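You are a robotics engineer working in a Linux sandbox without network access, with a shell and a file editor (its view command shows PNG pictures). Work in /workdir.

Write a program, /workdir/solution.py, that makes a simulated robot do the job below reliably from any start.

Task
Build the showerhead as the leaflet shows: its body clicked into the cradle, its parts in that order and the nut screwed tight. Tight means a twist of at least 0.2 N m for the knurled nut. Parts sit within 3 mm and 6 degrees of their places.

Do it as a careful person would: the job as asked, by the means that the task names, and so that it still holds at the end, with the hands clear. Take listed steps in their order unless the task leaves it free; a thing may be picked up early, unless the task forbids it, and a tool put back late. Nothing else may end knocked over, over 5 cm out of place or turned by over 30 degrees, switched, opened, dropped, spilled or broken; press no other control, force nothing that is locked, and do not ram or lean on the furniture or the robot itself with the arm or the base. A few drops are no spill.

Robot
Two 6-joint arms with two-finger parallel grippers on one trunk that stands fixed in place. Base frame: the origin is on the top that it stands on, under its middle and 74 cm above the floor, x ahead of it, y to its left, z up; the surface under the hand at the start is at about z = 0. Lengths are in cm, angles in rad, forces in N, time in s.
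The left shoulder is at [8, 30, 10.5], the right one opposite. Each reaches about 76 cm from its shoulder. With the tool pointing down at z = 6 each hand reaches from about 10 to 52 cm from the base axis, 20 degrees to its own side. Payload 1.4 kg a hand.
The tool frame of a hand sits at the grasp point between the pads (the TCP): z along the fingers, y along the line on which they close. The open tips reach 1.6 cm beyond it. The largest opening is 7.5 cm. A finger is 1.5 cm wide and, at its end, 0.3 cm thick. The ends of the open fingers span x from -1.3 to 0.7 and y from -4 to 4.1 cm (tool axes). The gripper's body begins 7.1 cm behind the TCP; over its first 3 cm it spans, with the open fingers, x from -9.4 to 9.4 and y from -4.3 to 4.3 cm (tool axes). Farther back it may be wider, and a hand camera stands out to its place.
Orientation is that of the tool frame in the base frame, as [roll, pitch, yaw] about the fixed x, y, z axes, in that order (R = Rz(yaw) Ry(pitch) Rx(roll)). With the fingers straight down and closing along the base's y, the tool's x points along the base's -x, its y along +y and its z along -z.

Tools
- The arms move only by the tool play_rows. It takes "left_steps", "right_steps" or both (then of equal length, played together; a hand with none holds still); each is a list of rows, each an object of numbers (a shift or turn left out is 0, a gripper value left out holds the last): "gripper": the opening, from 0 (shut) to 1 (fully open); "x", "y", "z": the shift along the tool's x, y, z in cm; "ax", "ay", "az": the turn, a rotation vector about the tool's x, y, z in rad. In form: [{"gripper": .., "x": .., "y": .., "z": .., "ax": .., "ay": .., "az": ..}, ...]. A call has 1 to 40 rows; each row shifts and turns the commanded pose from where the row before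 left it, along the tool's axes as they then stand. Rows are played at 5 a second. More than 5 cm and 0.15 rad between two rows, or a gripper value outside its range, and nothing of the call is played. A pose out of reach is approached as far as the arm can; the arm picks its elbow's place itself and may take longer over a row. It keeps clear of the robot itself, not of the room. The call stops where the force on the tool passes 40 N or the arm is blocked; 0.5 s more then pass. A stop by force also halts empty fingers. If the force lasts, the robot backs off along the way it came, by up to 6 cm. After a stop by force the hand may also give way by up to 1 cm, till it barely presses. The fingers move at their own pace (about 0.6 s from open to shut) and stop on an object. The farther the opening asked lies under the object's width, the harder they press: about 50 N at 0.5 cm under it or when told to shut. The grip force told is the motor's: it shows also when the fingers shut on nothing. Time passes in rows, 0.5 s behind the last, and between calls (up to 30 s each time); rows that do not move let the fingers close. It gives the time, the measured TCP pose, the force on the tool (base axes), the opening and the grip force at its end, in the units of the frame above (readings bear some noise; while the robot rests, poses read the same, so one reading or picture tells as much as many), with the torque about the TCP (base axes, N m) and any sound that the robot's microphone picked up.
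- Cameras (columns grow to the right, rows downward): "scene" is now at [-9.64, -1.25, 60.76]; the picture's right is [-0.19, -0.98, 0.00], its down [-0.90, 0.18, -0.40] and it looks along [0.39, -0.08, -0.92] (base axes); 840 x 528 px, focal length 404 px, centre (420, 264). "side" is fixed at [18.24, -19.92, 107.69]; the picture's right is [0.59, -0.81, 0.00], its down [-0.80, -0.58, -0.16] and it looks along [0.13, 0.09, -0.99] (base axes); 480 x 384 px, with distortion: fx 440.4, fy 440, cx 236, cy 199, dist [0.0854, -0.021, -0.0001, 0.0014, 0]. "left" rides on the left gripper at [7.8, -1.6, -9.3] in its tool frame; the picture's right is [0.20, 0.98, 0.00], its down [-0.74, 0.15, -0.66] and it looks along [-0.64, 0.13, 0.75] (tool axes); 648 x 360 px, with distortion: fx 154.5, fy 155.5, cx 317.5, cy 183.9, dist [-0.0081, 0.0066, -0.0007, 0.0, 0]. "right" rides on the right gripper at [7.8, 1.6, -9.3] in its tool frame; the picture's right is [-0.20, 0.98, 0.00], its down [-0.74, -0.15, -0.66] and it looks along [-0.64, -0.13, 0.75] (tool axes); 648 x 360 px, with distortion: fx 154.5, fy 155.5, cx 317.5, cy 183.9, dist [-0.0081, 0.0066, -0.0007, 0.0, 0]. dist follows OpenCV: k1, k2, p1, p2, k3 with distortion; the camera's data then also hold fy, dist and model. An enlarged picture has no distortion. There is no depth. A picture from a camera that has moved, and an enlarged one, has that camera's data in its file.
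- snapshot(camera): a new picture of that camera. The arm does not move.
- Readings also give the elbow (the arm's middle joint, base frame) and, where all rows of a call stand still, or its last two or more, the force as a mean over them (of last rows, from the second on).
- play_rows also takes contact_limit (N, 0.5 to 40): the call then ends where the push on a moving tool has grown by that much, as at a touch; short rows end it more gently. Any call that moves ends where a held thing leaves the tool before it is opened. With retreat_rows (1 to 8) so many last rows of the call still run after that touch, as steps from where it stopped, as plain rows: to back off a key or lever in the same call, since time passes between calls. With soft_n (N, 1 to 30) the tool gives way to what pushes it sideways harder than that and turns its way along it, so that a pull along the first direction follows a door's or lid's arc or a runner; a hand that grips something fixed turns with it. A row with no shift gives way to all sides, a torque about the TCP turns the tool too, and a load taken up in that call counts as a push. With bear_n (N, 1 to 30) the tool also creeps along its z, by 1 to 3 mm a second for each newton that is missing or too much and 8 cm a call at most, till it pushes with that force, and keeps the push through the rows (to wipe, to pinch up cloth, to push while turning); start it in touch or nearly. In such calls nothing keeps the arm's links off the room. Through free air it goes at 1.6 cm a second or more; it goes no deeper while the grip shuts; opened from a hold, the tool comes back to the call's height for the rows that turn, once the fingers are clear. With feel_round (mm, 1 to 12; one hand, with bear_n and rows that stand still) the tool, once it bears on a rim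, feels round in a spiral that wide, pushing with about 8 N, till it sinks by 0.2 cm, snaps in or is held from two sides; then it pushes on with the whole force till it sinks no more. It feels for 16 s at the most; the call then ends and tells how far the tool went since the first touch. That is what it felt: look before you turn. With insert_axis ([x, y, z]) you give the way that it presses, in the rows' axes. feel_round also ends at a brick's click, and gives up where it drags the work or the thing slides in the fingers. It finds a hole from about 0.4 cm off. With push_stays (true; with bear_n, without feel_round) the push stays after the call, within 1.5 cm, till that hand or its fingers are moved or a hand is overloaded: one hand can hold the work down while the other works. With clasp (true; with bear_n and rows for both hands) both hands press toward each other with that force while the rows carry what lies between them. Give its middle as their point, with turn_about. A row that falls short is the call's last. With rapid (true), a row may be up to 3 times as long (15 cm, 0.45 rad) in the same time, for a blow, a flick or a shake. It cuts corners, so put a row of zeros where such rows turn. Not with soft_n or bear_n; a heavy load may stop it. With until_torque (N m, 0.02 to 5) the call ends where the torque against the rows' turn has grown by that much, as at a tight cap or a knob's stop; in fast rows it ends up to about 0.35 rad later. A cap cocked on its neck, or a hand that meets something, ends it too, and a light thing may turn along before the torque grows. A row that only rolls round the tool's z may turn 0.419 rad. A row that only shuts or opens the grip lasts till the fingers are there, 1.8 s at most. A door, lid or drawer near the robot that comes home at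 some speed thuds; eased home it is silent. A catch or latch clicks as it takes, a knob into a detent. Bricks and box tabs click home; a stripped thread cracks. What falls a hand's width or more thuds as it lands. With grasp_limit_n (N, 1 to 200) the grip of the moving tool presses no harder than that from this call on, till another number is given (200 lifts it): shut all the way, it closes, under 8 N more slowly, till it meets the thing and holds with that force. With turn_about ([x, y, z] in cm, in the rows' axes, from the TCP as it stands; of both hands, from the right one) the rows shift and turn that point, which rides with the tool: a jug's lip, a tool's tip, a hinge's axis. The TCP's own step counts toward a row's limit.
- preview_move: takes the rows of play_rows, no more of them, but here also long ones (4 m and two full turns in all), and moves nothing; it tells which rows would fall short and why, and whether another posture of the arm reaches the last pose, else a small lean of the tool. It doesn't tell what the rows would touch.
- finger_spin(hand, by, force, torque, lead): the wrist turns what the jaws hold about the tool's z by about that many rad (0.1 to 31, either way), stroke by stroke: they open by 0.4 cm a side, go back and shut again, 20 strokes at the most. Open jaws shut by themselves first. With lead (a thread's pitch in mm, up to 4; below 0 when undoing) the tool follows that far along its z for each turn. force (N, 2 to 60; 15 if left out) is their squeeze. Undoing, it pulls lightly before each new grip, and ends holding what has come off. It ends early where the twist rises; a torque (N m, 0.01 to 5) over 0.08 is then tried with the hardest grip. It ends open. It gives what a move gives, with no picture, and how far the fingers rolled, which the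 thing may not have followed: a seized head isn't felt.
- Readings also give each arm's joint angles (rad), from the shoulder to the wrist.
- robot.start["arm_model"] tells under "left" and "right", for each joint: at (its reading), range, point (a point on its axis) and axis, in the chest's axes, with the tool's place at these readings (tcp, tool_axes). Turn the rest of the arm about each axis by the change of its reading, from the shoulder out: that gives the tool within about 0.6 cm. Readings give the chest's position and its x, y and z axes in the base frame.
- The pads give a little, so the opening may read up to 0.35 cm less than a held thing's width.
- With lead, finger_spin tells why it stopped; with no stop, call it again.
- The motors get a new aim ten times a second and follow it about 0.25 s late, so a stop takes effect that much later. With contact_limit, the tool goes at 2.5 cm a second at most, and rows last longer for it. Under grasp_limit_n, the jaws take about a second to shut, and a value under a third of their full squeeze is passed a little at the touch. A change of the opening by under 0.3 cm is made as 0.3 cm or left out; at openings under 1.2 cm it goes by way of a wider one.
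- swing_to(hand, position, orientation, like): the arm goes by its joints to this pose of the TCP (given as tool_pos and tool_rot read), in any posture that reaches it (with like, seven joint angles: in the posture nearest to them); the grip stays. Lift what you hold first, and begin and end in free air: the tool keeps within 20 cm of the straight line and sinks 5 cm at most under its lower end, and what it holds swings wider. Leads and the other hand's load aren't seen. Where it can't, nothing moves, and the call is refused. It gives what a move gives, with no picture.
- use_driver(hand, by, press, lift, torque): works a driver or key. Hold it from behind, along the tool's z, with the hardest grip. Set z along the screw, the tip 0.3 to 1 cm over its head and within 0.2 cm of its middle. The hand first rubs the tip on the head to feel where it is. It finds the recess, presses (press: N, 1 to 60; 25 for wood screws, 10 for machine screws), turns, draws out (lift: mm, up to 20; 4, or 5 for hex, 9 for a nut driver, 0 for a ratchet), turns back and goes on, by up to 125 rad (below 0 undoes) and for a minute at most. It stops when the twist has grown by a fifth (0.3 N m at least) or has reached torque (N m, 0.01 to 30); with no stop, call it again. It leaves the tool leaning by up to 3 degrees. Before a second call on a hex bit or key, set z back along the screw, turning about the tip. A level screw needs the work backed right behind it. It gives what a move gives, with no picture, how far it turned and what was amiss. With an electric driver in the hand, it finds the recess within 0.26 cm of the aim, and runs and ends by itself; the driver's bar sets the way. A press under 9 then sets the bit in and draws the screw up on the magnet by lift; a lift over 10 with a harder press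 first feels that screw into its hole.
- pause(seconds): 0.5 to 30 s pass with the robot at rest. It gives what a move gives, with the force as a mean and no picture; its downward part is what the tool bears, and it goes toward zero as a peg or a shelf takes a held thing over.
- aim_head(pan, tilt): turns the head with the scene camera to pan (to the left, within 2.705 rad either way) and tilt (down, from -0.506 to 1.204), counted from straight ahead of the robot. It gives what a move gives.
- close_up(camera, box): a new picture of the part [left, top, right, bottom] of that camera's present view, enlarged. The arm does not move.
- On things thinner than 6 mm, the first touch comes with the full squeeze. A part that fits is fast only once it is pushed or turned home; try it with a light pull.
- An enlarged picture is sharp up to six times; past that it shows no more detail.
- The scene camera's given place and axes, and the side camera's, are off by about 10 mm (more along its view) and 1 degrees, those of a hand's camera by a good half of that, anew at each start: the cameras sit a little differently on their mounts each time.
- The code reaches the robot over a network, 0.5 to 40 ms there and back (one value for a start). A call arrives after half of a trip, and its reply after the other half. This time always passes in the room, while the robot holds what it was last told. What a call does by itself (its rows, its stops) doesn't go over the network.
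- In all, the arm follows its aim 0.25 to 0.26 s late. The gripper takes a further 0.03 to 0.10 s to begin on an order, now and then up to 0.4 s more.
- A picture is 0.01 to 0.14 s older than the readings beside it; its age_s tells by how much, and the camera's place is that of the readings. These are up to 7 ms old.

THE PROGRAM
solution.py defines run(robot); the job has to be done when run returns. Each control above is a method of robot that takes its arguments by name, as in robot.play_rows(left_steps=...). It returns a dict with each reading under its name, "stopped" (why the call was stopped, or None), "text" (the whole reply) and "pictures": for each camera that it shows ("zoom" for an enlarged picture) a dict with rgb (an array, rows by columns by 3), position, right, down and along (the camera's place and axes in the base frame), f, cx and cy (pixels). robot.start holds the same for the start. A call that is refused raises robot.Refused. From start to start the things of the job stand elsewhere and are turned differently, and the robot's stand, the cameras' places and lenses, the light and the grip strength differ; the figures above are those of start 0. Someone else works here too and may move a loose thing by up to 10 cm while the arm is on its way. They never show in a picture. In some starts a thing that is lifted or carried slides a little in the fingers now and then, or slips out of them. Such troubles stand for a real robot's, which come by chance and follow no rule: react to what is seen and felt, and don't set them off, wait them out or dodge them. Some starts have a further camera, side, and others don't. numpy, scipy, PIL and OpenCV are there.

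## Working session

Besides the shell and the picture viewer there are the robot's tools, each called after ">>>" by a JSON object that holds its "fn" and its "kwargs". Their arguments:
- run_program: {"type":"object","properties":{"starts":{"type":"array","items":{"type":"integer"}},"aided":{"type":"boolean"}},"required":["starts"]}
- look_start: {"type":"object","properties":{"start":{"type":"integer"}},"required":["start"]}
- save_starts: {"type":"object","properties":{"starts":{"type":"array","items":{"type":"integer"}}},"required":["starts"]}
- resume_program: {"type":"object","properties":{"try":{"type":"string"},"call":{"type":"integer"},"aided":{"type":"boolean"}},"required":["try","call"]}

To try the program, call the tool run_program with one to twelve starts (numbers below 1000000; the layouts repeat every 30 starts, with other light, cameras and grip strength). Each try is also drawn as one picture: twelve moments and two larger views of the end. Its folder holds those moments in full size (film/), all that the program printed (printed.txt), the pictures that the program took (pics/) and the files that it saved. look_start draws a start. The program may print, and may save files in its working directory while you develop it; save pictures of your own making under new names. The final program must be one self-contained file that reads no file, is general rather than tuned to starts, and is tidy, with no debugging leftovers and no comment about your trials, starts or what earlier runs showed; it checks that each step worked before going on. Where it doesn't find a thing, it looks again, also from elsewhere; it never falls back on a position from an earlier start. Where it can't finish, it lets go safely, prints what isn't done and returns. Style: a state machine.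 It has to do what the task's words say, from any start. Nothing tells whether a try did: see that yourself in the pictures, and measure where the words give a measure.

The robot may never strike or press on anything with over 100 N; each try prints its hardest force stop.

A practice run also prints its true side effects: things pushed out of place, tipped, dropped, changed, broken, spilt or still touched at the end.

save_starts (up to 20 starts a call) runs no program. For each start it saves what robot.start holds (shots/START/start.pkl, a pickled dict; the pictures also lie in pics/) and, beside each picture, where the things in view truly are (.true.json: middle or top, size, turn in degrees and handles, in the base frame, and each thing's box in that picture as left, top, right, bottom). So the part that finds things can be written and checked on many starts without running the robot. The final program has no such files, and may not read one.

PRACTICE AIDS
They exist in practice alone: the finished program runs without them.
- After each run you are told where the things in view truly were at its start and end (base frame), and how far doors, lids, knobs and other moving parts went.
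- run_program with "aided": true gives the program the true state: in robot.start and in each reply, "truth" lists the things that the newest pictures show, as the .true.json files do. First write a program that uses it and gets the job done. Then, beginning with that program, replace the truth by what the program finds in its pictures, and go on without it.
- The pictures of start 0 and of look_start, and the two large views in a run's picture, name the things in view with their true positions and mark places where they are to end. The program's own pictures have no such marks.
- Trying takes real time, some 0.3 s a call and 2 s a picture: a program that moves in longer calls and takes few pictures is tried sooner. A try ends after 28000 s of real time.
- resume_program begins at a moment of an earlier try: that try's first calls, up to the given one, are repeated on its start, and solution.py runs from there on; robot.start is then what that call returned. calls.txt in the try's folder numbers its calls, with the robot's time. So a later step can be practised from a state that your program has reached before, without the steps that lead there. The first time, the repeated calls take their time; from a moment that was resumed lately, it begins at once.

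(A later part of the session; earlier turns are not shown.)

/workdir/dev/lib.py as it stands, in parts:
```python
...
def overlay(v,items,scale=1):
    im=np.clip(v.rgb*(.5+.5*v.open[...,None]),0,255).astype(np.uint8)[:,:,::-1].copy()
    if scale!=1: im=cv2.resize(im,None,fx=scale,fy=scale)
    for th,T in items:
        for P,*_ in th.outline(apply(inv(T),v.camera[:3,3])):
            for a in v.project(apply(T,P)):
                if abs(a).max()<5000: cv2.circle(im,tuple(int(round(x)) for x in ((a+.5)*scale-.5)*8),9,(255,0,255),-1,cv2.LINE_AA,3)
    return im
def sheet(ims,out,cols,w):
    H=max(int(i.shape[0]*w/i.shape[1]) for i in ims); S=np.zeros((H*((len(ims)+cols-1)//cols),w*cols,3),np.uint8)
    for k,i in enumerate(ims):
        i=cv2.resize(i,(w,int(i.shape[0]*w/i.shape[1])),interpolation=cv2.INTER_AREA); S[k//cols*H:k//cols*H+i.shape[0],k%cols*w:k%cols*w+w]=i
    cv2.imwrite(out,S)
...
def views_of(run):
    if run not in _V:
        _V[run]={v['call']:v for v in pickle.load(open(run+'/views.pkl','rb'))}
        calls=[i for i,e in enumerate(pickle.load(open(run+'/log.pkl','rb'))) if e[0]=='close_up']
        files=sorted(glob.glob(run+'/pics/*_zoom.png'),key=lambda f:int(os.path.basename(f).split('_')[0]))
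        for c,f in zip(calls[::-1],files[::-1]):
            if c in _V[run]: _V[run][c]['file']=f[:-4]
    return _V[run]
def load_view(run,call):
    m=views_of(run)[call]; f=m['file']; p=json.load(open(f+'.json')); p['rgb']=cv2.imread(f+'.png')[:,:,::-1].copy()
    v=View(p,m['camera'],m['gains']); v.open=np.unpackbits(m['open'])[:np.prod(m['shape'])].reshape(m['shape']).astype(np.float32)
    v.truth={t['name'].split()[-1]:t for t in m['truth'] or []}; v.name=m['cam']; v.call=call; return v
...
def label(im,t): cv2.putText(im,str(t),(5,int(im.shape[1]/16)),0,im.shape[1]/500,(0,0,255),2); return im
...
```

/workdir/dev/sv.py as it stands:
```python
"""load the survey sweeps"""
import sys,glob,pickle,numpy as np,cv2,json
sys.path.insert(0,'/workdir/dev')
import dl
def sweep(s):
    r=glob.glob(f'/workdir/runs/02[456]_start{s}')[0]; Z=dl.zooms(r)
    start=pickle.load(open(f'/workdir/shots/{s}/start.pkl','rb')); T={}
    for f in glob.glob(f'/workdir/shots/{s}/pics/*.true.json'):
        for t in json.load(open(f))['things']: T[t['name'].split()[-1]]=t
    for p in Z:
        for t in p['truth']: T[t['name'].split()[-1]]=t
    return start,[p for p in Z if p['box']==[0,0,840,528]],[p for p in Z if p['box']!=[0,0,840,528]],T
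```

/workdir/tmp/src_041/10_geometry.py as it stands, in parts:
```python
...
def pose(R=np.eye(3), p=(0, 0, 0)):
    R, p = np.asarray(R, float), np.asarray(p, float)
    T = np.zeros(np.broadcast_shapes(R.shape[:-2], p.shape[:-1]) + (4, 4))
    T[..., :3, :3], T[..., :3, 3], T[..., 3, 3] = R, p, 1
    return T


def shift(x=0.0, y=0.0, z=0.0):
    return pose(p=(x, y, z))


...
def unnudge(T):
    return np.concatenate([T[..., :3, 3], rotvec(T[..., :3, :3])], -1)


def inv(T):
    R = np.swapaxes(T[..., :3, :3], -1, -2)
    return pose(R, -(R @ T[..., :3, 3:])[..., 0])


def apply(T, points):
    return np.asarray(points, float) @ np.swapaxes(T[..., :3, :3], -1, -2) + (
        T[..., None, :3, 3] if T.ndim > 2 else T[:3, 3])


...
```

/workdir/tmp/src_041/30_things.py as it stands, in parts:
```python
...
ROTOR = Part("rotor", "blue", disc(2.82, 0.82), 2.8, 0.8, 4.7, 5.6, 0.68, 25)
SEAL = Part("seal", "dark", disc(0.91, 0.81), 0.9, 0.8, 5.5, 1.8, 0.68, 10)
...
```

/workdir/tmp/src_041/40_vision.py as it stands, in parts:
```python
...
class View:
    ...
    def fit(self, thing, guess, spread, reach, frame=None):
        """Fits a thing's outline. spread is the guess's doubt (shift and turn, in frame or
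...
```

```bash
cd /workdir; cat > dev/sealtrack.py <<'E'
import sys,glob,pickle
for run in sys.argv[1:]:
    log=pickle.load(open(run+'/log.pkl','rb')); last=None; print(run)
    for i,e in enumerate(log):
        tr=e[2].get('truth') or []
        d={t['name']:t for t in tr}
        s=d.get('spindle seal'); p=d.get('spray plate')
        if s and s['centre'][2]>4:
            cur=(s['centre'][2],s['tilt'],tuple(s['foot_top_z']),p['centre'][2] if p and p['centre'][2]>4 else None)
            if cur!=last and (cur[3] is None or cur[3]<9.5) and cur[0]<9: print('   ',i,e[0],cur,s['centre'][:2])
            last=cur
E
python dev/sealtrack.py runs/039_start86 runs/040_start64 runs/031_start34 runs/031_start44 runs/031_start49 runs/031_start54 runs/040_start66 runs/040_start67 | cut -c1-120; awk '/== THREAD seal/,/DONE seal/' runs/040_start64/say.txt | cut -c1-170;  awk '/== THREAD seal/,/DONE seal/' runs/040_start66/say.txt | cut -c1-170
```

```text
runs/039_start86
    701 play_rows (4.2, 0, (3.8, 4.6), None) [40.7, 11.4]
    722 play_rows (8.9, 1, (8.5, 9.3), None) [41.8, -9.2]
    727 play_rows (7.4, 4, (6.9, 7.8), None) [41.9, -9.1]
    729 play_rows (6.5, 4, (6.0, 7.0), None) [41.9, -9.1]
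    746 play_rows (6.3, 16, (5.6, 7.0), None) [42.0, -9.1]
    748 play_rows (6.3, 17, (5.5, 7.0), None) [42.0, -9.1]
    749 play_rows (6.3, 18, (5.5, 7.0), None) [42.0, -9.1]
    750 play_rows (6.2, 18, (5.5, 7.0), None) [42.0, -9.1]
    787 play_rows (6.2, 18, (5.5, 7.0), 4.1) [42.0, -9.1]
    795 play_rows (6.2, 18, (5.5, 7.0), 9.0) [42.0, -9.1]
    796 play_rows (6.2, 18, (5.5, 7.0), 8.6) [42.0, -9.1]
    797 play_rows (6.2, 18, (5.5, 7.0), 9.4) [42.0, -9.1]
    798 play_rows (6.2, 18, (5.5, 7.0), 9.2) [42.0, -9.1]
    800 play_rows (6.2, 18, (5.5, 7.0), 9.4) [42.0, -9.1]
    803 play_rows (6.2, 18, (5.5, 7.0), 9.3) [42.0, -9.1]
    805 play_rows (6.2, 18, (5.5, 7.0), 9.4) [42.0, -9.1]
    807 play_rows (6.2, 18, (5.5, 7.0), 9.3) [42.0, -9.1]
    808 play_rows (6.2, 18, (5.5, 7.0), 9.1) [42.0, -9.1]
    809 play_rows (6.2, 18, (5.5, 7.0), 8.3) [42.0, -9.1]
    810 play_rows (6.2, 18, (5.5, 7.0), 8.9) [42.0, -9.1]
    814 play_rows (6.2, 18, (5.5, 7.0), 9.4) [42.0, -9.1]
    818 play_rows (6.2, 18, (5.5, 7.0), 4.7) [42.0, -9.1]
    820 play_rows (6.2, 18, (5.5, 7.0), None) [42.0, -9.1]
    848 play_rows (6.2, 18, (5.5, 7.0), 4.2) [42.0, -9.1]
    859 play_rows (6.2, 18, (5.5, 7.0), 9.1) [42.0, -9.1]
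    860 play_rows (6.2, 18, (5.5, 7.0), 9.0) [42.0, -9.1]
    861 play_rows (6.2, 18, (5.5, 7.0), 9.2) [42.0, -9.1]
    862 play_rows (6.2, 18, (5.5, 7.0), 9.3) [42.0, -9.1]
    865 play_rows (6.2, 18, (5.5, 7.0), 9.2) [42.0, -9.1]
    867 play_rows (6.2, 18, (5.5, 7.0), 9.3) [42.0, -9.1]
    868 play_rows (6.2, 18, (5.5, 7.0), 9.4) [42.0, -9.1]
    871 play_rows (6.2, 18, (5.5, 7.0), 8.1) [42.0, -9.1]
    873 play_rows (6.2, 20, (5.4, 7.0), 7.1) [42.0, -9.1]
    875 play_rows (6.2, 20, (5.4, 7.0), 6.9) [42.0, -9.1]
    893 play_rows (6.2, 19, (5.4, 7.0), 6.9) [42.0, -9.1]
    895 play_rows (6.2, 17, (5.5, 7.0), 6.9) [42.0, -9.1]
    896 play_rows (6.1, 11, (5.5, 6.8), 6.7) [42.0, -9.1]
    897 play_rows (6.0, 1, (5.6, 6.4), 6.5) [42.0, -9.1]
runs/040_start64
    728 play_rows (4.3, 1, (3.9, 4.7), None) [47.6, -28.1]
    741 play_rows (8.9, 1, (8.5, 9.3), None) [31.1, -12.0]
    759 play_rows (7.6, 0, (7.2, 8.0), None) [31.0, -12.1]
    761 play_rows (6.5, 0, (6.1, 6.9), None) [31.0, -12.1]
    775 play_rows (6.4, 17, (5.7, 7.1), None) [31.1, -12.0]
    776 play_rows (6.4, 18, (5.7, 7.1), None) [31.1, -12.0]
    779 play_rows (6.3, 19, (5.7, 7.0), None) [31.1, -12.0]
    780 play_rows (6.3, 19, (5.6, 7.0), None) [31.1, -12.0]
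    781 play_rows (6.3, 19, (5.6, 6.9), None) [31.1, -12.0]
    782 play_rows (6.2, 19, (5.5, 6.9), None) [31.1, -12.0]
    814 play_rows (6.2, 19, (5.5, 6.9), 4.4) [31.1, -12.0]
    823 play_rows (6.2, 19, (5.5, 6.9), 9.4) [31.1, -12.0]
    827 play_rows (6.2, 19, (5.5, 6.9), 9.2) [31.1, -12.0]
    829 play_rows (6.2, 19, (5.5, 6.9), 9.3) [31.1, -12.0]
    833 play_rows (6.2, 19, (5.5, 6.9), 7.7) [31.1, -12.0]
    835 play_rows (6.2, 18, (5.5, 6.9), 6.9) [31.1, -12.0]
    848 play_rows (6.2, 17, (5.5, 6.8), 6.8) [31.0, -12.0]
    849 play_rows (6.2, 16, (5.5, 6.8), 6.8) [31.0, -12.0]
    850 play_rows (6.2, 14, (5.5, 6.8), 6.8) [31.0, -12.0]
    851 play_rows (6.0, 0, (5.6, 6.4), 6.5) [31.0, -12.0]
runs/031_start34
    505 play_rows (8.9, 1, (8.4, 9.3), None) [31.1, -12.0]
    506 play_rows (8.8, 1, (8.4, 9.2), None) [31.0, -12.1]
    517 play_rows (7.6, 0, (7.2, 8.0), None) [31.1, -12.0]
    519 play_rows (6.5, 0, (6.1, 6.9), None) [31.0, -12.1]
    529 play_rows (6.4, 18, (5.6, 7.1), None) [31.1, -12.0]
    533 play_rows (6.3, 18, (5.5, 7.1), None) [31.1, -12.0]
    534 play_rows (6.3, 19, (5.5, 7.1), None) [31.1, -12.0]
    535 play_rows (6.2, 19, (5.4, 7.0), None) [31.1, -12.0]
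    536 play_rows (6.2, 19, (5.4, 6.9), None) [31.1, -12.0]
    537 play_rows (6.1, 18, (5.4, 6.9), None) [31.1, -12.0]
    539 play_rows (6.1, 17, (5.4, 6.9), None) [31.1, -12.0]
    563 play_rows (6.1, 17, (5.4, 6.9), 4.4) [31.1, -12.0]
    571 play_rows (6.1, 17, (5.4, 6.9), 9.4) [31.1, -12.0]
    577 play_rows (6.1, 17, (5.4, 6.9), 7.8) [31.1, -12.0]
    579 play_rows (6.1, 18, (5.4, 6.9), 7.0) [31.0, -12.0]
    581 play_rows (6.1, 18, (5.4, 6.9), 6.8) [31.0, -12.0]
    590 play_rows (6.1, 17, (5.4, 6.9), 6.8) [31.0, -12.0]
    591 play_rows (6.1, 16, (5.4, 6.9), 6.8) [31.0, -12.0]
    592 play_rows (6.0, 3, (5.5, 6.4), 6.5) [31.0, -12.0]
runs/031_start44
    537 play_rows (8.9, 0, (8.5, 9.4), None) [31.0, -11.8]
    540 play_rows (8.9, 0, (8.5, 9.3), None) [31.0, -11.8]
    543 play_rows (8.9, 0, (8.5, 9.3), None) [30.9, -11.9]
    552 play_rows (7.7, 2, (7.3, 8.1), None) [31.0, -11.8]
    554 play_rows (6.5, 2, (6.1, 7.0), None) [30.9, -11.9]
    564 play_rows (6.5, 1, (6.1, 7.0), None) [30.9, -11.9]
    565 play_rows (6.5, 1, (6.1, 6.9), None) [30.9, -11.9]
    566 play_rows (6.5, 0, (6.1, 6.9), None) [30.9, -11.9]
    567 play_rows (6.5, 1, (6.1, 6.9), None) [30.9, -11.9]
    568 play_rows (6.5, 5, (6.0, 7.0), None) [31.0, -11.9]
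    569 play_rows (6.1, 17, (5.4, 6.9), None) [31.0, -11.9]
    570 play_rows (6.1, 17, (5.4, 6.8), None) [31.0, -11.9]
    571 play_rows (6.1, 16, (5.4, 6.8), None) [31.0, -11.9]
    598 play_rows (6.1, 16, (5.4, 6.8), 5.0) [31.0, -11.9]
    605 play_rows (6.1, 16, (5.4, 6.8), 9.4) [31.0, -11.9]
    606 play_rows (6.1, 16, (5.4, 6.8), 9.3) [31.0, -11.9]
    607 play_rows (6.1, 16, (5.4, 6.8), 9.4) [31.0, -11.9]
    613 play_rows (6.1, 16, (5.4, 6.8), 9.3) [31.0, -11.9]
    616 play_rows (6.1, 16, (5.4, 6.8), 9.3) [31.0, -11.9]
    618 play_rows (6.1, 16, (5.4, 6.8), 9.4) [31.0, -11.9]
    621 play_rows (6.1, 16, (5.4, 6.8), 8.0) [31.0, -11.9]
    623 play_rows (6.1, 15, (5.4, 6.8), 6.8) [31.0, -11.9]
    634 play_rows (6.1, 15, (5.4, 6.8), 6.7) [31.0, -11.9]
    636 play_rows (6.1, 13, (5.5, 6.7), 6.7) [31.0, -11.9]
    637 play_rows (6.0, 2, (5.6, 6.4), 6.5) [31.0, -11.9]
    677 play_rows (6.0, 1, (5.6, 6.4), 6.5) [31.0, -11.9]
runs/031_start49
    464 play_rows (4.2, 0, (3.8, 4.6), None) [21.3, 0.8]
    466 play_rows (8.7, 4, (8.2, 9.2), None) [20.4, -0.8]
    488 play_rows (7.6, 0, (7.1, 8.0), None) [31.0, -1.9]
    490 play_rows (6.5, 0, (6.1, 6.9), None) [30.9, -2.0]
    502 play_rows (6.5, 1, (6.1, 6.9), None) [30.9, -2.0]
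    503 play_rows (6.4, 16, (5.7, 7.1), None) [30.9, -1.9]
    504 play_rows (6.4, 16, (5.6, 7.1), None) [30.9, -1.9]
    505 play_rows (6.3, 18, (5.6, 7.1), None) [31.0, -1.9]
    506 play_rows (6.3, 19, (5.5, 7.1), None) [31.0, -1.9]
    507 play_rows (6.2, 19, (5.4, 7.0), None) [31.0, -1.9]
    530 play_rows (6.2, 19, (5.4, 7.0), 4.4) [31.0, -1.9]
    538 play_rows (6.2, 19, (5.4, 7.0), 9.4) [31.0, -1.9]
    546 play_rows (6.2, 19, (5.4, 7.0), 7.6) [31.0, -1.9]
    548 play_rows (6.2, 17, (5.4, 7.0), 6.9) [31.0, -1.9]
    550 play_rows (6.2, 17, (5.4, 6.9), 6.9) [31.0, -1.9]
    560 play_rows (6.2, 14, (5.5, 6.9), 6.8) [31.0, -1.9]
    561 play_rows (6.0, 2, (5.5, 6.4), 6.5) [31.0, -2.0]
runs/031_start54
    537 play_rows (4.3, 0, (3.9, 4.8), None) [23.0, -17.0]
    551 play_rows (8.8, 1, (8.4, 9.3), None) [37.2, -15.0]
    553 play_rows (8.9, 1, (8.4, 9.3), None) [37.3, -15.0]
    559 play_rows (7.4, 0, (7.0, 7.8), None) [37.6, -14.8]
    561 play_rows (6.5, 1, (6.1, 7.0), None) [37.3, -14.9]
    574 play_rows (6.5, 1, (6.1, 6.9), None) [37.4, -14.9]
    575 play_rows (6.5, 2, (6.1, 6.9), None) [37.4, -14.9]
    576 play_rows (6.4, 9, (5.8, 6.9), None) [37.4, -14.9]
    577 play_rows (6.0, 9, (5.5, 6.6), None) [37.5, -14.8]
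    602 play_rows (6.0, 9, (5.5, 6.6), 4.9) [37.5, -14.8]
    612 play_rows (6.0, 9, (5.5, 6.6), 9.3) [37.5, -14.8]
    613 play_rows (6.0, 9, (5.5, 6.6), 9.0) [37.5, -14.8]
    617 play_rows (6.0, 9, (5.5, 6.6), 9.4) [37.5, -14.8]
    625 play_rows (6.0, 9, (5.5, 6.6), 9.4) [37.5, -14.8]
    631 play_rows (6.0, 9, (5.5, 6.6), 9.3) [37.5, -14.8]
    633 play_rows (6.0, 9, (5.5, 6.6), 8.1) [37.5, -14.8]
    635 play_rows (6.0, 9, (5.5, 6.6), 6.7) [37.5, -14.8]
    637 play_rows (6.0, 9, (5.5, 6.6), 6.6) [37.5, -14.8]
    649 play_rows (6.0, 2, (5.6, 6.4), 6.5) [37.5, -14.8]
    818 play_rows (6.0, 1, (5.6, 6.4), 6.5) [37.5, -14.8]
runs/040_start66
    591 play_rows (4.2, 0, (3.8, 4.6), None) [33.0, 25.2]
    614 play_rows (8.0, 2, (7.6, 8.4), None) [31.1, 3.0]
    616 play_rows (6.5, 2, (6.1, 7.0), None) [31.1, 3.1]
    632 play_rows (6.5, 2, (6.1, 6.9), None) [31.1, 3.1]
    633 play_rows (6.5, 3, (6.0, 7.0), None) [31.1, 3.1]
    635 play_rows (6.2, 19, (5.5, 7.0), None) [31.1, 3.0]
    636 play_rows (6.2, 19, (5.5, 6.9), None) [31.1, 3.0]
    637 play_rows (6.2, 17, (5.4, 6.9), None) [31.1, 3.0]
    638 play_rows (5.9, 0, (5.5, 6.3), None) [31.0, 3.1]
    667 play_rows (5.9, 0, (5.5, 6.3), 4.9) [31.0, 3.1]
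    677 play_rows (5.9, 0, (5.5, 6.3), 9.4) [31.0, 3.1]
    684 play_rows (5.9, 0, (5.5, 6.3), 7.8) [31.0, 3.1]
    686 play_rows (5.9, 0, (5.5, 6.3), 6.6) [31.0, 3.1]
    688 play_rows (5.9, 0, (5.5, 6.3), 6.5) [31.0, 3.1]
runs/040_start67
    562 play_rows (4.3, 0, (3.9, 4.7), None) [28.3, 34.7]
    581 play_rows (8.4, 11, (7.8, 9.0), None) [31.0, -1.8]
    583 play_rows (6.5, 11, (6.0, 7.1), None) [31.0, -1.9]
    600 play_rows (6.5, 1, (6.1, 6.9), None) [31.0, -1.9]
    601 play_rows (6.5, 1, (6.0, 6.9), None) [31.0, -2.0]
    602 play_rows (6.3, 9, (5.8, 6.9), None) [31.0, -2.0]
    603 play_rows (6.2, 17, (5.6, 6.9), None) [31.1, -2.0]
    604 play_rows (6.2, 18, (5.6, 6.9), None) [31.1, -2.0]
    605 play_rows (6.1, 16, (5.5, 6.8), None) [31.1, -2.0]
    606 play_rows (5.9, 0, (5.5, 6.3), None) [31.0, -2.0]
    639 play_rows (5.9, 0, (5.5, 6.3), 4.5) [31.0, -2.0]
    649 play_rows (5.9, 0, (5.5, 6.3), 9.2) [31.0, -2.0]
    650 play_rows (5.9, 0, (5.5, 6.3), 9.0) [31.0, -2.0]
    651 play_rows (5.9, 0, (5.5, 6.3), 9.2) [31.0, -2.0]
    652 close_up (5.9, 0, (5.5, 6.3), 9.3) [31.0, -2.0]
    654 play_rows (5.9, 0, (5.5, 6.3), 9.2) [31.0, -2.0]
    656 play_rows (5.9, 0, (5.5, 6.3), 9.3) [31.0, -2.0]
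    660 play_rows (5.9, 0, (5.5, 6.3), 7.6) [31.0, -2.0]
    662 play_rows (5.9, 0, (5.5, 6.3), 6.5) [31.0, -2.0]
[729 777] == THREAD seal
[730 777]   route right [(33, -15, 12), (31, -12, 12)]
[734 782]   probe [-0.07  0.   -0.  ] -0.0615356350190733
[734 782]   grip [0.71] w 1.36 in tool [0.25 0.1  2.12] lean 0.1 [ 31.44 -11.99  10.04] err [ 0.34  0.11 -0.06]
[735 782]   trueup 0.97 [-0.08  0.08 -0.01]
[744 792]   probe [-0.09 -0.01 -0.  ] -0.0615356350190733
[744 792]   grip [0.65] w 1.36 in tool [0.25 0.09 2.12] lean 0.1 [ 31.45 -11.9    8.7 ] err [ 0.35  0.1  -0.1 ]
[745 792]   trueup 0.87 [ 0.02  0.06 -0.06]
[754 802]   settle left [0.08 0.07 0.06] 0.004
[755 802]   probe [-0.06  0.02  0.  ] -0.0615356350190733
[755 802]   grip [0.62] w 1.36 in tool [0.25 0.12 2.12] lean 0.0 [ 31.46 -11.9    8.63] err [ 0.36  0.1  -0.07]
[756 802]   trueup 0.87 [ 0.04  0.07 -0.02]
[760 807]   probe [-0.06 -0.1  -0.  ] -0.0615356350190733
[760 807]   grip [0.84] w 1.7 in tool [0.25 0.01 2.12] lean 0.1 [ 31.47 -12.1    7.04] err [ 0.47 -0.   -0.16]
[760 807]   through True
[765 814] == PRESS seal
[765 814]   hold right cost 2.2 tilt 0.15 [ 0.62  0.22  0.24 -0.59  0.   -0.06]
[771 818]   trueup 0.90 [-0.1   0.08  0.  ]
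[776 825]   bear 4 h 6.91 xy [ 0.39 -0.02] F [-0.7, 0.1, 4.7] 
[777 826]   bear 8 h 6.82 xy [ 0.35 -0.02] F [-2.9, -2.5, 9.2] 
[778 828]   bear 12 h 6.77 xy [ 0.36 -0.03] F [0.1, 1.4, 14.0] 
[779 830]   bear 16 h 6.68 xy [ 0.34 -0.02] F [1.5, 2.2, 19.3] 
[780 832]   bear 20 h 6.58 xy [ 0.33 -0.02] F [0.8, 0.8, 22.3] 
[781 834]   bear 24 h 6.35 xy [ 0.14 -0.04] F [0.9, 1.1, 24.8] 
[782 835]   bear 24 h 6.21 xy [ 0.15 -0.04] F [0.7, 0.6, 25.4] 
[785 838]   RINGS True 0.69
[786 838]   DONE seal [ 31.31 -11.97   5.5 ] err [0.21 0.03 0.  ] tilt 19
[592 636] == THREAD seal
[593 636]   route left [(32, 4, 12), (31, 3, 12)]
[597 641]   probe [-0.01 -0.05  0.  ] -0.03723962324200777
[597 641]   grip [0.83] w 1.48 in tool [ 0.46 -0.17  1.88] lean 0.3 [31.18  3.02  9.97] err [ 0.08 -0.18 -0.03]
[598 641]   trueup 0.91 [ 0.03  0.05 -0.01]
[602 645]   probe [-0.05  0.05  0.  ] -0.03723962324200777
[602 645]   grip [0.73] w 1.48 in tool [ 0.46 -0.12  1.88] lean 0.4 [31.33  2.99  8.65] err [ 0.13 -0.21 -0.05]
[603 645]   trueup 0.92 [ 0.03  0.04 -0.03]
[608 649]   probe [-0.05 -0.01  0.  ] -0.03723962324200777
[608 649]   grip [0.71] w 1.48 in tool [ 0.46 -0.13  1.88] lean 0.4 [31.29  2.9   8.6 ] err [ 0.19 -0.2  -0.  ] tilt 1
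[609 649]   trueup 0.91 [0.01 0.08 0.05]
[615 656]   probe [-0.11  0.11  0.  ] -0.03723962324200777
[615 656]   grip [0.97] w 1.66 in tool [ 0.46 -0.02  1.88] lean 0.6 [31.36  2.94  7.48] err [ 0.26 -0.06 -0.12] tilt 2
[615 656]   through True
[620 663] == PRESS seal
[620 663]   hold left cost 2.2 tilt 0.15 [-0.82  0.43 -0.06 -0.53 -0.01 -0.04]
[626 667]   trueup 0.92 [ 0.06 -0.   -0.  ]
[633 677]   bear 4 h 6.99 xy [0.09 0.04] F [-1.0, 0.2, 5.6] 
[634 679]   bear 8 h 6.93 xy [0.09 0.05] F [-0.3, -0.1, 10.2] 
[635 680]   bear 12 h 6.56 xy [0.27 0.01] F [1.0, -0.9, 13.5] 
[636 682]   bear 12 h 6.53 xy [ 0.28 -0.01] F [1.7, -0.1, 14.9] 
[637 684]   bear 16 h 6.44 xy [ 0.27 -0.04] F [-0.5, 0.4, 18.6] 
[638 686]   bear 20 h 6.17 xy [-0.05 -0.02] F [1.0, -0.8, 22.9] 
[641 689]   RINGS True 0.82
[642 689]   DONE seal [31.21  2.94  5.5 ] err [ 0.21 -0.16  0.  ]
```

```bash
cd /workdir; cat dev/sealstat.py; echo ----; cat dev/fits.py | head -50; echo ----; cat dev/hooks.py | sed -n 1,60p; echo ---; cat dev/mk.py; cat dev/ed.py; ls runs/040_start64 | head -30
```

```text
import glob,re,sys,pickle,numpy as np
for r in sys.argv[1:]:
  for f in sorted(glob.glob(f'/workdir/runs/{int(r):03d}_start*/say.txt')):
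    L=open(f).read().split('\n'); log=None; i=0
    for i,l in enumerate(L):
        if '== THREAD seal' in l:
            seg=[]
            for m in L[i+1:]:
                if '==' in m: break
                seg.append(m)
            g=[m for m in seg if ' grip [' in m]
            if len(g)<4: continue
            log=log or pickle.load(open(f[:-7]+'log.pkl','rb'))
            def at(m):
                c=int(m.split()[0][1:]); t={x['name'].split()[-1]:x for x in log[c][2]['truth']}
                b=t['body']; y=np.radians(b['yaw']); ax=np.array(b['centre'][:2])-7.6*np.array([np.cos(y),np.sin(y)])
                return np.array(t['seal']['centre'][:2])-ax,t['seal']['tilt'],t['seal']['centre'][2]
            hand=[m.split()[3] for m in L[:i] if '  hold ' in m][-1]
            c=int(g[-1].split()[0][1:]); e=[x for x in log[:c] if x[0]=='play_rows'][-1][2]
            e0=[x for x in log[:int(g[-2].split()[0][1:])] if x[0]=='play_rows'][-1][2]
            w=[float(re.search(r' w ([\d.]+)',m)[1]) for m in g]
            print(f[14:25],hand[0],'w',w[-2],w[-1],'F',e0[hand+'_grip_force'],e[hand+'_grip_force'],'pre',at(g[-2])[0].round(1),at(g[-2])[1],'post',*at(g[-1])[1:],'FAIL' if any('SETBACK' in m for m in seg) else '')
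----
"""fits.py cols width run:start:calls  - views with the last/best fit's outline"""
from lib import *
ims=[]; TH={p.name:p for p in STEPS}|{'cradle':CRADLE}
for a in sys.argv[3:]:
    r,s,calls=a.split(':')
    for c in map(int,calls.split(',')):
        v=load_view(rundir(r,s),c); f=views_of(rundir(r,s))[c].get('fits',[]); f=max(f,key=lambda x:x[3]) if f else None
        ims.append(label(overlay(v,[(TH[f[0]],f[2])] if f else []),f'{s}:{c}'))
sheet(ims,'/workdir/tmp/a.png',int(sys.argv[1]),int(sys.argv[2]))
----


# ------------------------------------------------------------- dev hooks
import pickle, time, traceback
np.set_printoptions(precision=2,suppress=True,linewidth=200)
class Rec:
    def __init__(s,robot): s.r=robot; s.log=[('start',{},{k:v for k,v in robot.start.items() if k!='pictures'})]; s.start=robot.start; s.Refused=robot.Refused; s.truth={}; s.npic=0; s.clock=0
    def __getattr__(s,n):
        def f(**k):
            r=getattr(s.r,n)(**k)
            e={a:b for a,b in r.items() if a!='pictures'}; s.clock=r.get('clock',s.clock)
            for t in r.get('truth') or []: s.truth[t['name'].split()[-1]]=t
            s.log.append((n,k,e)); return r
        return f
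    def save(s): pickle.dump(s.log,open('log.pkl','wb')); pickle.dump(VIEWS,open('views.pkl','wb'))
REC=None; VIEWS=[]
def lean(T): return np.arccos(np.clip(T[2,2],-1,1))
def say(*a): print('[%d %.0f]'%(len(REC.log)-1,REC.clock),*a,file=open('say.txt','a'),flush=True)
def true_pose_of(part):
    t=REC.truth.get(part.name)
    if t is None: return None
    c=np.array(t['centre'],float); yaw=np.radians(t.get('yaw',0))
    if part is BODY: c[:2]-=7.6*np.array([np.cos(yaw),np.sin(yaw)])
    return flat(c[0],c[1],yaw,t['foot_top_z'][0])
def versus(part,T):
    P=true_pose_of(part)
    if P is None: return '%s'%T[:3,3]
    return '%s err %s'%(T[:3,3],T[:3,3]-P[:3,3])+(' yaw %.1f'%np.degrees(wrap(heading(T)-heading(P))) if part is BODY else '')+(' tilt %s'%REC.truth[part.name].get('tilt') if REC.truth[part.name].get('tilt') else '')
def spy(cls,name,after):
    old=getattr(cls,name)
    def new(*a,**k):
        r=old(*a,**k); after(r,*a,**k); return r
    setattr(cls,name,new)
def _look(v,cam,*a,**k):
    VIEWS.append(dict(call=len(REC.log)-1,cam=cam.name,camera=v.camera,gains=cam.gains,open=np.packbits(v.open>.5),shape=v.open.shape,truth=REC.log[-1][2].get('truth'))); v.call=len(REC.log)-1
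spy(Camera,'look',_look)
def _examine(r,self,camera,part,guess): say('  examine',camera.name,part.name,'%.2f'%r[0],versus(part,r[1]))
spy(Survey,'examine',_examine)
spy(Survey,'aim_handle',lambda r,self,camera,T,span:say('  handle',camera.name,'%.2f'%r[0],versus(BODY,r[1])))
_mc=View.marks
def mesh_contrast(view,T):
    r=_mc(view,T); P=[norm(T[:2,3]-true_pose_of(p)[:2,3]) if true_pose_of(p) is not None else 99 for p in (STRAINER,FILTER)]
    say('  mesh %.4f'%r,'is',('strainer','filter')[int(np.argmin(P))] if min(P)<2 else '-','scale %.0f'%view.scale(T[:3,3])); return r
View.marks=mesh_contrast
spy(Camera,'sight_cradle',lambda r,cam,guess,doubt:say('  sight',cam.name,'%.2f'%r[1].share,(lambda d:(d[:3],np.degrees(d[3:])))(unnudge(inv(guess)@r[1].pose))))
spy(Survey,'stand_aside',lambda r,self,arm,p:say('  aside',arm.hand,arm.angles))
spy(Head,'calibrate',lambda r,self,c:say('head seat',self.seat[:3],np.degrees(self.seat[3:]),'cradle',r[:2,3],'%.1f'%np.degrees(heading(r))))
def run(robot):
    global REC
    REC=Rec(robot); t=time.time()
    try: go(REC)
    except Exception: say(traceback.format_exc()); print('CRASH')
    finally: REC.save(); say('wall %.0f cpu %.0f'%(time.time()-t,time.process_time()))
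---
"""mk.py [experiment.py]: src + hooks + experiment -> solution.py; without arguments the clean program"""
import sys,glob
src=''.join(open(f).read() for f in sorted(glob.glob('/workdir/src/*.py'))).rstrip()+'\n'
if len(sys.argv)>1: src+=open('/workdir/dev/hooks.py').read()+''.join(open(f).read() for f in sys.argv[1:])
compile(src,'solution.py','exec'); open('/workdir/solution.py','w').write(src); print(len(src.split('\n')),'lines')
def sub(f,a,b):
    import glob
    f=glob.glob(f'/workdir/src/{f}*.py')[0] if f.isdigit() else f
    s=open(f).read(); assert s.count(a)==1,(f,a,s.count(a)); open(f,'w').write(s.replace(a,b))
calls.txt
film
film.png
log.pkl
pics
printed.txt
say.txt
solution.py
state_body.pkl
state_cartridge.pkl
state_filter.pkl
state_nut.pkl
state_plate.pkl
state_rotor.pkl
state_seal.pkl
state_strainer.pkl
views.pkl
```

```bash
cd /workdir; sed -n '255,352p' solution.py; sed -n '1464,1552p' solution.py
```

```text
    return points + radius * normal, along, normal, tint


@dataclass(frozen=True)
class Part:
    """A round part that goes on the spindle."""
    name: str
    tint: str
    profile: tuple  # radius and height of the circles that bound its tinted surface
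    radius: float
    height: float
    seat: float  # height of its foot over the bench once it is in place
    width: float  # where the pads take it
    pad: float  # height of the pads over its foot
    squeeze: float  # N

    def layers(self):
        radius, z = np.array(self.profile).T
        return [(z.max(), self.tint, annulus(0.3 * radius.max(), 0.9 * radius.max())),
                (self.height / 2, "bench", annulus(self.radius + 0.5, self.radius + 1.2))]

    def outline(self, eye):
        return [round_outline(eye, self.profile, self.tint)]


class Body(Part):
    """The cup with its handle. It is held by its spindle."""
    RIM, TIP, HANDLE = 5.05, 7.0, (4.7, 19.9, 1.3, 1.3)  # handle: from, to, height, radius

    def layers(self):
        return [(self.RIM, "metal", annulus(0, 4.2)), (self.RIM, "bench", annulus(5.2, 6.2)),
                (self.TIP - 1.0, "gold", annulus(0, 0.3))]

    def outline(self, eye):
        across = np.cross(UP, eye)
        return super().outline(eye) + [
            rod_outline(eye, (0, 0, low), (0, 0, high), radius, side * across, "gold", 8)
            for low, high, radius in ((1.5, 5.0, 0.49), (5.5, 6.7, 0.4)) for side in (-1, 1)]


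class Cradle:
    """A wooden board with four pegs round the cup and two blocks for the handle."""
    name = "cradle"
    LO, HI, ROUNDING = np.array([-5.99, -5.535, 0]), np.array([19.07, 5.535, 1.21]), (0.2, 0.16)
    MIDDLE, PEG, PEG_TOP = 6.54, 3.8, 4.0

    def layers(self):
        (x0, y0, _), (x1, y1, z) = self.LO, self.HI
        around = patch(x0 - 2, x1 + 2, y0 - 2, y1 + 2, 0.5)
        outside = (abs(around - (self.MIDDLE, 0)) > (self.HI - self.LO)[:2] / 2 + 0.7).any(1)
        return [(z, "wood", patch(x0, x1, y0, y1, 0.5)), (z / 2, "bench", around[outside])]

    def outline(self, eye):
        sides = []
        for axis, (sign, bound) in itertools.product((0, 1), ((-1, self.LO), (1, self.HI))):
            top = sign * (eye[axis] - bound[axis]) < 0
            radius = self.ROUNDING[int(top)]
            ends = np.array([self.LO + 0.6, self.HI - 0.6])
            ends[:, axis] = bound[axis] - sign * radius
            ends[:, 2] = self.HI[2] - radius if top else radius
            out = sign * np.eye(3)[axis] + (UP if top else -UP)
            sides.append(rod_outline(eye, *ends, radius, out, "wood", (20, 40)[axis]))
        return sides


class Leaflet:
    """A slanted sheet on a stand. It faces along -y."""
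    name = "leaflet"
    HALF, FRONT, BACK, TOP = 21.0, -9.65, 9.65, (3.75, 26.5)

    def face(self, x, z):
        return np.array([x, self.FRONT + (self.TOP[0] - self.FRONT) * z / self.TOP[1], z])

    def layers(self):
        rows = [(z, tint, patch(-20.5, 20.5, *[self.face(0, z)[1]] * 2)) for z, tint in ((1, "paper"), (6, "print"))]
        front, end = patch(-20.5, 20.5, self.FRONT - 2, self.FRONT - 1), patch(22.5, 25, self.FRONT + 1, self.FRONT + 3)
        return rows + [(0.0, "bench", points) for points in (front, end, end * (-1, 1))]

    def outline(self, eye):
        return [rod_outline(eye, self.face(-20, 0.1), self.face(20, 0.1), 0, -UP, "print", 40)] + [
            rod_outline(eye, self.face(x, 1), self.face(x, 12), 0, (x, 0, 0), "print")
            for x in (-self.HALF, self.HALF)]


def disc(radius, height, chamfer=0.04):
    return (radius - chamfer, 0), (radius, chamfer), (radius, height - chamfer), (radius - chamfer, height)


CRADLE, LEAFLET = Cradle(), Leaflet()
BODY = Body("body", "metal", ((4.68, 5.05),), 4.68, 7.0, 1.2, 0.98, 4.4, 200)
STRAINER = Part("strainer", "grey", ((2.92, 0.75), (2.87, 0.8)), 2.9, 0.8, 1.9, 5.8, 0.68, 25)
FILTER = Part("filter", "grey", disc(2.92, 1.02), 2.9, 1.0, 2.7, 5.8, 0.72, 20)
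CARTRIDGE = Part("cartridge", "orange", disc(2.93, 1.02), 2.9, 1.0, 3.7, 5.8, 0.72, 25)
ROTOR = Part("rotor", "blue", disc(2.82, 0.82), 2.8, 0.8, 4.7, 5.6, 0.68, 25)
SEAL = Part("seal", "dark", disc(0.91, 0.81), 0.9, 0.8, 5.5, 1.8, 0.68, 10)
PLATE = Part("plate", "grey", ((4.22, 0.22), (4.39, 0.35), (4.39, 0.4), (4.18, 0.49)), 4.35, 1.6, 5.7, 3.8, 1.35, 25)
NUT = Part("nut", "bluish", ((1.27, 1.13), (1.27, 1.29), (1.16, 1.36)), 1.4, 1.45, 7.3, 2.8, 1.05, 200)
STEPS = (BODY, STRAINER, FILTER, CARTRIDGE, ROTOR, SEAL, PLATE, NUT)
PRESS_OPENING, HOOK_OPENING = 1.3, 4.4
LINE_OF_SIGHT = np.linspace(0.2, 0.8, 8)[:, None] * (7.8, -1.6, -9.3)  # from the fingers to the hand camera


def grip_of(part, tilt, turn=0.0):
    """The tool's pose in the frame of a part that it holds."""
    height = part.pad + 0.55 * (np.cos(tilt) + abs(np.sin(tilt)) - 1)
    return pose(rz(turn) @ ry(-tilt) @ DOWN, height * UP) @ pose(p=-PAD)


def fingertips(tilt):
    """The tool's pose when the ends of its fingers press on the origin."""
    return pose(ry(-tilt) @ DOWN) @ shift(-0.2 - 0.45 * np.sign(tilt), 0, -1.6)


def open_for(part):
    return min(part.width + 2.0, Arm.FULL_OPENING)


def lift_of(part):
    """How far over its place on the bench a part is approached and left."""
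    return 5.5 if part is BODY else 4.0


def stations_at_work(part):
    """Poses that a part passes on its way in, in the frame of its place over the cradle."""
    if part is BODY:
        return [shift(z=z) for z in (5.5, 3.0, BODY.seat)]
    if part is NUT:
        return [flat(0, 0, turn, z) for turn in (0, -1.2) for z in (SPINDLE_TIP + 1.8, SPINDLE_TIP - 0.3)]
    return [shift(z=z) for z in (SPINDLE_TIP + 1.8, 7.0, max(part.seat + 0.15, 5.0))]


@dataclass
class Hold:
    """An arm, its grip on a part, and the part's frame at the place where it is taken or put."""
    cost: float
    arm: Arm
    grip: np.ndarray
    place: np.ndarray

    def tool(self, z=0.0):
        return self.place @ shift(z=z) @ self.grip


class Holds:
    """Weighs the arms, tilts and turns with which a part can be handled."""

    def __init__(self, room):
        self.room = room
        self.arms = []
        self.mishaps = []  # (arm, tool pose) where something went wrong
        self.barred = []  # holds that the robot does not permit

    def costs(self, arm, tools, opening, ignore=()):
        """What it costs to pass through each set of tool poses (last axis); inf if it cannot be done."""
        angles = arm.true_inverse(tools)
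        spare = arm.room(angles).min(-1)
        (gaps, own), possible = np.full((2,) + spare.shape, -1.0), spare > 0.07
        solids = self.room.obstacles(arm, ignore, parked=True)
        if possible.any():
            both = self.room.gaps(arm, angles[possible].reshape(-1, 6), opening, solids)
            gaps[possible], own[possible] = np.reshape(both, (2, -1, tools.shape[-3])).min(-1)
        wrist = np.nan_to_num(angles[..., 0, 4:]) ** 2 @ (1.0, 0.15)
        tilt = np.arccos(np.clip(-tools[..., 0, 2, 2], -1, 1))
        sight = distance_to(solids, apply(tools[..., 0, :, :], LINE_OF_SIGHT * (1, arm.side, 1))).min(-1)
        base = gap_to([Balls(arm.base_ball)], placed(tools[..., 0, :, :], HAND_CAMERA * (1, arm.side, 1, 1)))
        costs = (0.15 / np.clip(spare, 0.07, 0.5) + 0.6 / np.clip(gaps + 0.2, 0.2, 2) + wrist + 3 * tilt ** 2
                 + 1.5 * ramp(sight, 1.5, 0.5) + 2 * ramp(base, 4.0, 0.5) + 3 * ramp(own, 2.5, 0))
        for T in (T for other, T in self.mishaps if other is arm):
            costs += 0.2 + 1.5 * ((norm(tools[..., :3, 3] - T[:3, 3]) < 1.5)
                                  & (abs(tools[..., :3, :3] - T[:3, :3]).max((-1, -2)) < 0.35)).any(-1)
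        for hold in (hold for hold in self.barred if hold.arm is arm):
            costs[abs(tools[..., 0, :, :] - hold.tool()).max((-1, -2)) < 0.01] = np.inf
        return np.where((gaps > 0.08) & (own > -0.3), costs, np.inf)

    def possible(self, hold, part):
        return np.isfinite(self.costs(hold.arm, hold.tool()[None, None], open_for(part), [part])[0])

    def table(self, arm, part, grips, place, stations, opening):
        """For each grip its cost at a place, and the part's frame there; round parts may have any turn."""
        frames = place @ pose(rz(np.zeros(1) if part is BODY else TURNS))
        tools = frames[:, None] @ np.array(stations) @ np.array(grips)[:, None, None]
        costs = self.costs(arm, tools, opening, [part])
        return costs.min(1), frames[costs.argmin(1)]

    def on_bench(self, arm, part, grips, place):
        return self.table(arm, part, grips, place, [shift(z=z) for z in (0, 1.5, lift_of(part))], open_for(part))
```

```bash
cd /workdir; cat dev/lib.py; cat > dev/cock.py <<'E'
from lib import *
import re
rows=[];ims=[]
for run in sorted(glob.glob('/workdir/runs/039_*')+glob.glob('/workdir/runs/040_*')):
    for l in open(run+'/say.txt'):
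        if 'RINGS' in l:
            c=int(l.split()[0][1:]); V=views_of(run)[c]; v=load_view(run,c)
            place=V['fits'][-1][1]
            tr={t['name'].split()[-1]:t for t in V['truth']}
            base=place@shift(z=ROTOR.seat-SEAL.seat)
            r=v.fit(ROTOR,base,(0.2,0.2,0.15,0,0,0),0.4)
            P=r.pose@shift(z=SEAL.seat-ROTOR.seat)
            flatfit=v.fit(SEAL,P,(0.1,0.1,0.03,0,0,0),0.4)
            f=v.fit(SEAL,P,(0.1,0.1,0.3,0.2,0.2,0),0.5,P@shift(z=0.4))
            d=unnudge(inv(P@shift(z=.4))@f.pose@shift(z=.4))
            top=apply(inv(P),apply(flatfit.pose,[0,0,.4]))
            print(run[14:],c,'true',tr['seal']['tilt'],tr['seal']['centre'][2],'| rotor %.2f'%r.share,apply(inv(base),r.pose[:3,3]),'| flat %.2f'%flatfit.share,top[:2],'| free %.2f'%f.share,d[:3],np.degrees(d[3:5]).round())
            ims.append(label(overlay(v,[(ROTOR,r.pose),(SEAL,f.pose)]),f"{run[-3:]}:{tr['seal']['tilt']}"))
sheet(ims,'/workdir/tmp/a.png',4,330)
E
cd dev && python cock.py
```

```text
import glob,sys
sys.path.insert(0,'/workdir/dev')
from sv import *
for f in sorted(glob.glob('/workdir/src/*.py')): exec(compile(open(f).read(),f,'exec'))
np.set_printoptions(precision=2,suppress=True,linewidth=200)
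def overlay(v,items,scale=1):
    im=np.clip(v.rgb*(.5+.5*v.open[...,None]),0,255).astype(np.uint8)[:,:,::-1].copy()
    if scale!=1: im=cv2.resize(im,None,fx=scale,fy=scale)
    for th,T in items:
        for P,*_ in th.outline(apply(inv(T),v.camera[:3,3])):
            for a in v.project(apply(T,P)):
                if abs(a).max()<5000: cv2.circle(im,tuple(int(round(x)) for x in ((a+.5)*scale-.5)*8),9,(255,0,255),-1,cv2.LINE_AA,3)
    return im
def sheet(ims,out,cols,w):
    H=max(int(i.shape[0]*w/i.shape[1]) for i in ims); S=np.zeros((H*((len(ims)+cols-1)//cols),w*cols,3),np.uint8)
    for k,i in enumerate(ims):
        i=cv2.resize(i,(w,int(i.shape[0]*w/i.shape[1])),interpolation=cv2.INTER_AREA); S[k//cols*H:k//cols*H+i.shape[0],k%cols*w:k%cols*w+w]=i
    cv2.imwrite(out,S)
import json,os
def rundir(r,s=None): return glob.glob(f'/workdir/runs/{int(r):03d}_start{"*" if s is None else s}')[0]
_V={}
def views_of(run):
    if run not in _V:
        _V[run]={v['call']:v for v in pickle.load(open(run+'/views.pkl','rb'))}
        calls=[i for i,e in enumerate(pickle.load(open(run+'/log.pkl','rb'))) if e[0]=='close_up']
        files=sorted(glob.glob(run+'/pics/*_zoom.png'),key=lambda f:int(os.path.basename(f).split('_')[0]))
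        for c,f in zip(calls[::-1],files[::-1]):
            if c in _V[run]: _V[run][c]['file']=f[:-4]
    return _V[run]
def load_view(run,call):
    m=views_of(run)[call]; f=m['file']; p=json.load(open(f+'.json')); p['rgb']=cv2.imread(f+'.png')[:,:,::-1].copy()
    v=View(p,m['camera'],m['gains']); v.open=np.unpackbits(m['open'])[:np.prod(m['shape'])].reshape(m['shape']).astype(np.float32)
    v.truth={t['name'].split()[-1]:t for t in m['truth'] or []}; v.name=m['cam']; v.call=call; return v
def true_pose(t):
    c=np.array(t['centre'],float); yaw=np.radians(t.get('yaw',0))
    if 'body' in t['name']: c[:2]-=7.6*np.array([np.cos(yaw),np.sin(yaw)])
    return flat(c[0],c[1],yaw,t['foot_top_z'][0])
def label(im,t): cv2.putText(im,str(t),(5,int(im.shape[1]/16)),0,im.shape[1]/500,(0,0,255),2); return im
def dots(im,v,P,c=(0,0,255)):
    for a in v.project(P).reshape(-1,2):
        if abs(a).max()<5000: cv2.circle(im,tuple(int(round(x*8)) for x in a),12,c,-1,cv2.LINE_AA,3)
    return imTraceback (most recent call last):
  File "/workdir/dev/cock.py", line 8, in <module>
    place=V['fits'][-1][1]
          ~^^^^^^^^
KeyError: 'fits'
```

```bash
cd /workdir/dev; python - <<'E'
from lib import *
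for run in sorted(glob.glob('/workdir/runs/039_*')+glob.glob('/workdir/runs/040_*')):
    for l in open(run+'/say.txt'):
        if 'RINGS' in l:
            c=int(l.split()[0][1:]); V=views_of(run)[c]; print(run[14:],l.strip(),list(V))
E
```

```text
039_start106 [584 613]   RINGS none 0.07 ['call', 'cam', 'camera', 'gains', 'open', 'shape', 'truth', 'file']
039_start106 [659 687]   RINGS 0.64 ['call', 'cam', 'camera', 'gains', 'open', 'shape', 'truth', 'file']
039_start33 [574 633]   RINGS none 0.00 ['call', 'cam', 'camera', 'gains', 'open', 'shape', 'truth', 'file']
039_start33 [650 712]   RINGS 1.00 ['call', 'cam', 'camera', 'gains', 'open', 'shape', 'truth', 'file']
039_start58 [577 628]   RINGS none 0.21 ['call', 'cam', 'camera', 'gains', 'open', 'shape', 'truth', 'file']
039_start58 [652 704]   RINGS 1.00 ['call', 'cam', 'camera', 'gains', 'open', 'shape', 'truth', 'file']
039_start61 [577 614]   RINGS none 0.07 ['call', 'cam', 'camera', 'gains', 'open', 'shape', 'truth', 'file']
039_start61 [654 690]   RINGS 1.00 ['call', 'cam', 'camera', 'gains', 'open', 'shape', 'truth', 'file']
039_start69 [564 594]   RINGS none 0.05 ['call', 'cam', 'camera', 'gains', 'open', 'shape', 'truth', 'file']
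039_start69 [647 678]   RINGS 0.71 ['call', 'cam', 'camera', 'gains', 'open', 'shape', 'truth', 'file']
039_start73 [597 659]   RINGS none 0.00 ['call', 'cam', 'camera', 'gains', 'open', 'shape', 'truth', 'file']
039_start73 [680 741]   RINGS 1.00 ['call', 'cam', 'camera', 'gains', 'open', 'shape', 'truth', 'file']
039_start74 [587 599]   RINGS none 0.07 ['call', 'cam', 'camera', 'gains', 'open', 'shape', 'truth', 'file']
039_start74 [665 675]   RINGS 1.00 ['call', 'cam', 'camera', 'gains', 'open', 'shape', 'truth', 'file']
039_start76 [577 605]   RINGS none 0.01 ['call', 'cam', 'camera', 'gains', 'open', 'shape', 'truth', 'file']
039_start76 [653 680]   RINGS 0.92 ['call', 'cam', 'camera', 'gains', 'open', 'shape', 'truth', 'file']
039_start85 [601 647]   RINGS none 0.14 ['call', 'cam', 'camera', 'gains', 'open', 'shape', 'truth', 'file']
039_start85 [683 726]   RINGS 0.78 ['call', 'cam', 'camera', 'gains', 'open', 'shape', 'truth', 'file']
039_start86 [672 695]   RINGS none 0.00 ['call', 'cam', 'camera', 'gains', 'open', 'shape', 'truth', 'file']
039_start86 [752 775]   RINGS 1.00 ['call', 'cam', 'camera', 'gains', 'open', 'shape', 'truth', 'file']
039_start89 [585 627]   RINGS none 0.06 ['call', 'cam', 'camera', 'gains', 'open', 'shape', 'truth', 'file']
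039_start89 [670 714]   RINGS 1.00 ['call', 'cam', 'camera', 'gains', 'open', 'shape', 'truth', 'file']
039_start90 [578 660]   RINGS none 0.01 ['call', 'cam', 'camera', 'gains', 'open', 'shape', 'truth', 'file']
039_start90 [646 728]   RINGS 0.79 ['call', 'cam', 'camera', 'gains', 'open', 'shape', 'truth', 'file']
040_start62 [675 710]   RINGS True 0.70 ['call', 'cam', 'camera', 'gains', 'open', 'shape', 'truth', 'fits', 'file']
040_start63 [650 710]   RINGS True 0.79 ['call', 'cam', 'camera', 'gains', 'open', 'shape', 'truth', 'fits', 'file']
040_start64 [785 838]   RINGS True 0.69 ['call', 'cam', 'camera', 'gains', 'open', 'shape', 'truth', 'fits', 'file']
040_start65 [731 807]   RINGS True 0.80 ['call', 'cam', 'camera', 'gains', 'open', 'shape', 'truth', 'fits', 'file']
040_start66 [641 689]   RINGS True 0.82 ['call', 'cam', 'camera', 'gains', 'open', 'shape', 'truth', 'fits', 'file']
040_start67 [609 677]   RINGS True 0.77 ['call', 'cam', 'camera', 'gains', 'open', 'shape', 'truth', 'fits', 'file']
040_start68 [653 711]   RINGS True 0.74 ['call', 'cam', 'camera', 'gains', 'open', 'shape', 'truth', 'fits', 'file']
040_start70 [607 658]   RINGS True 0.73 ['call', 'cam', 'camera', 'gains', 'open', 'shape', 'truth', 'fits', 'file']
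040_start71 [613 687]   RINGS True 0.78 ['call', 'cam', 'camera', 'gains', 'open', 'shape', 'truth', 'fits', 'file']
040_start77 [1188 981]   RINGS True 0.78 ['call', 'cam', 'camera', 'gains', 'open', 'shape', 'truth', 'fits', 'file']
040_start83 [637 706]   RINGS True 0.71 ['call', 'cam', 'camera', 'gains', 'open', 'shape', 'truth', 'fits', 'file']
040_start87 [647 669]   RINGS True 0.80 ['call', 'cam', 'camera', 'gains', 'open', 'shape', 'truth', 'fits', 'file']
```

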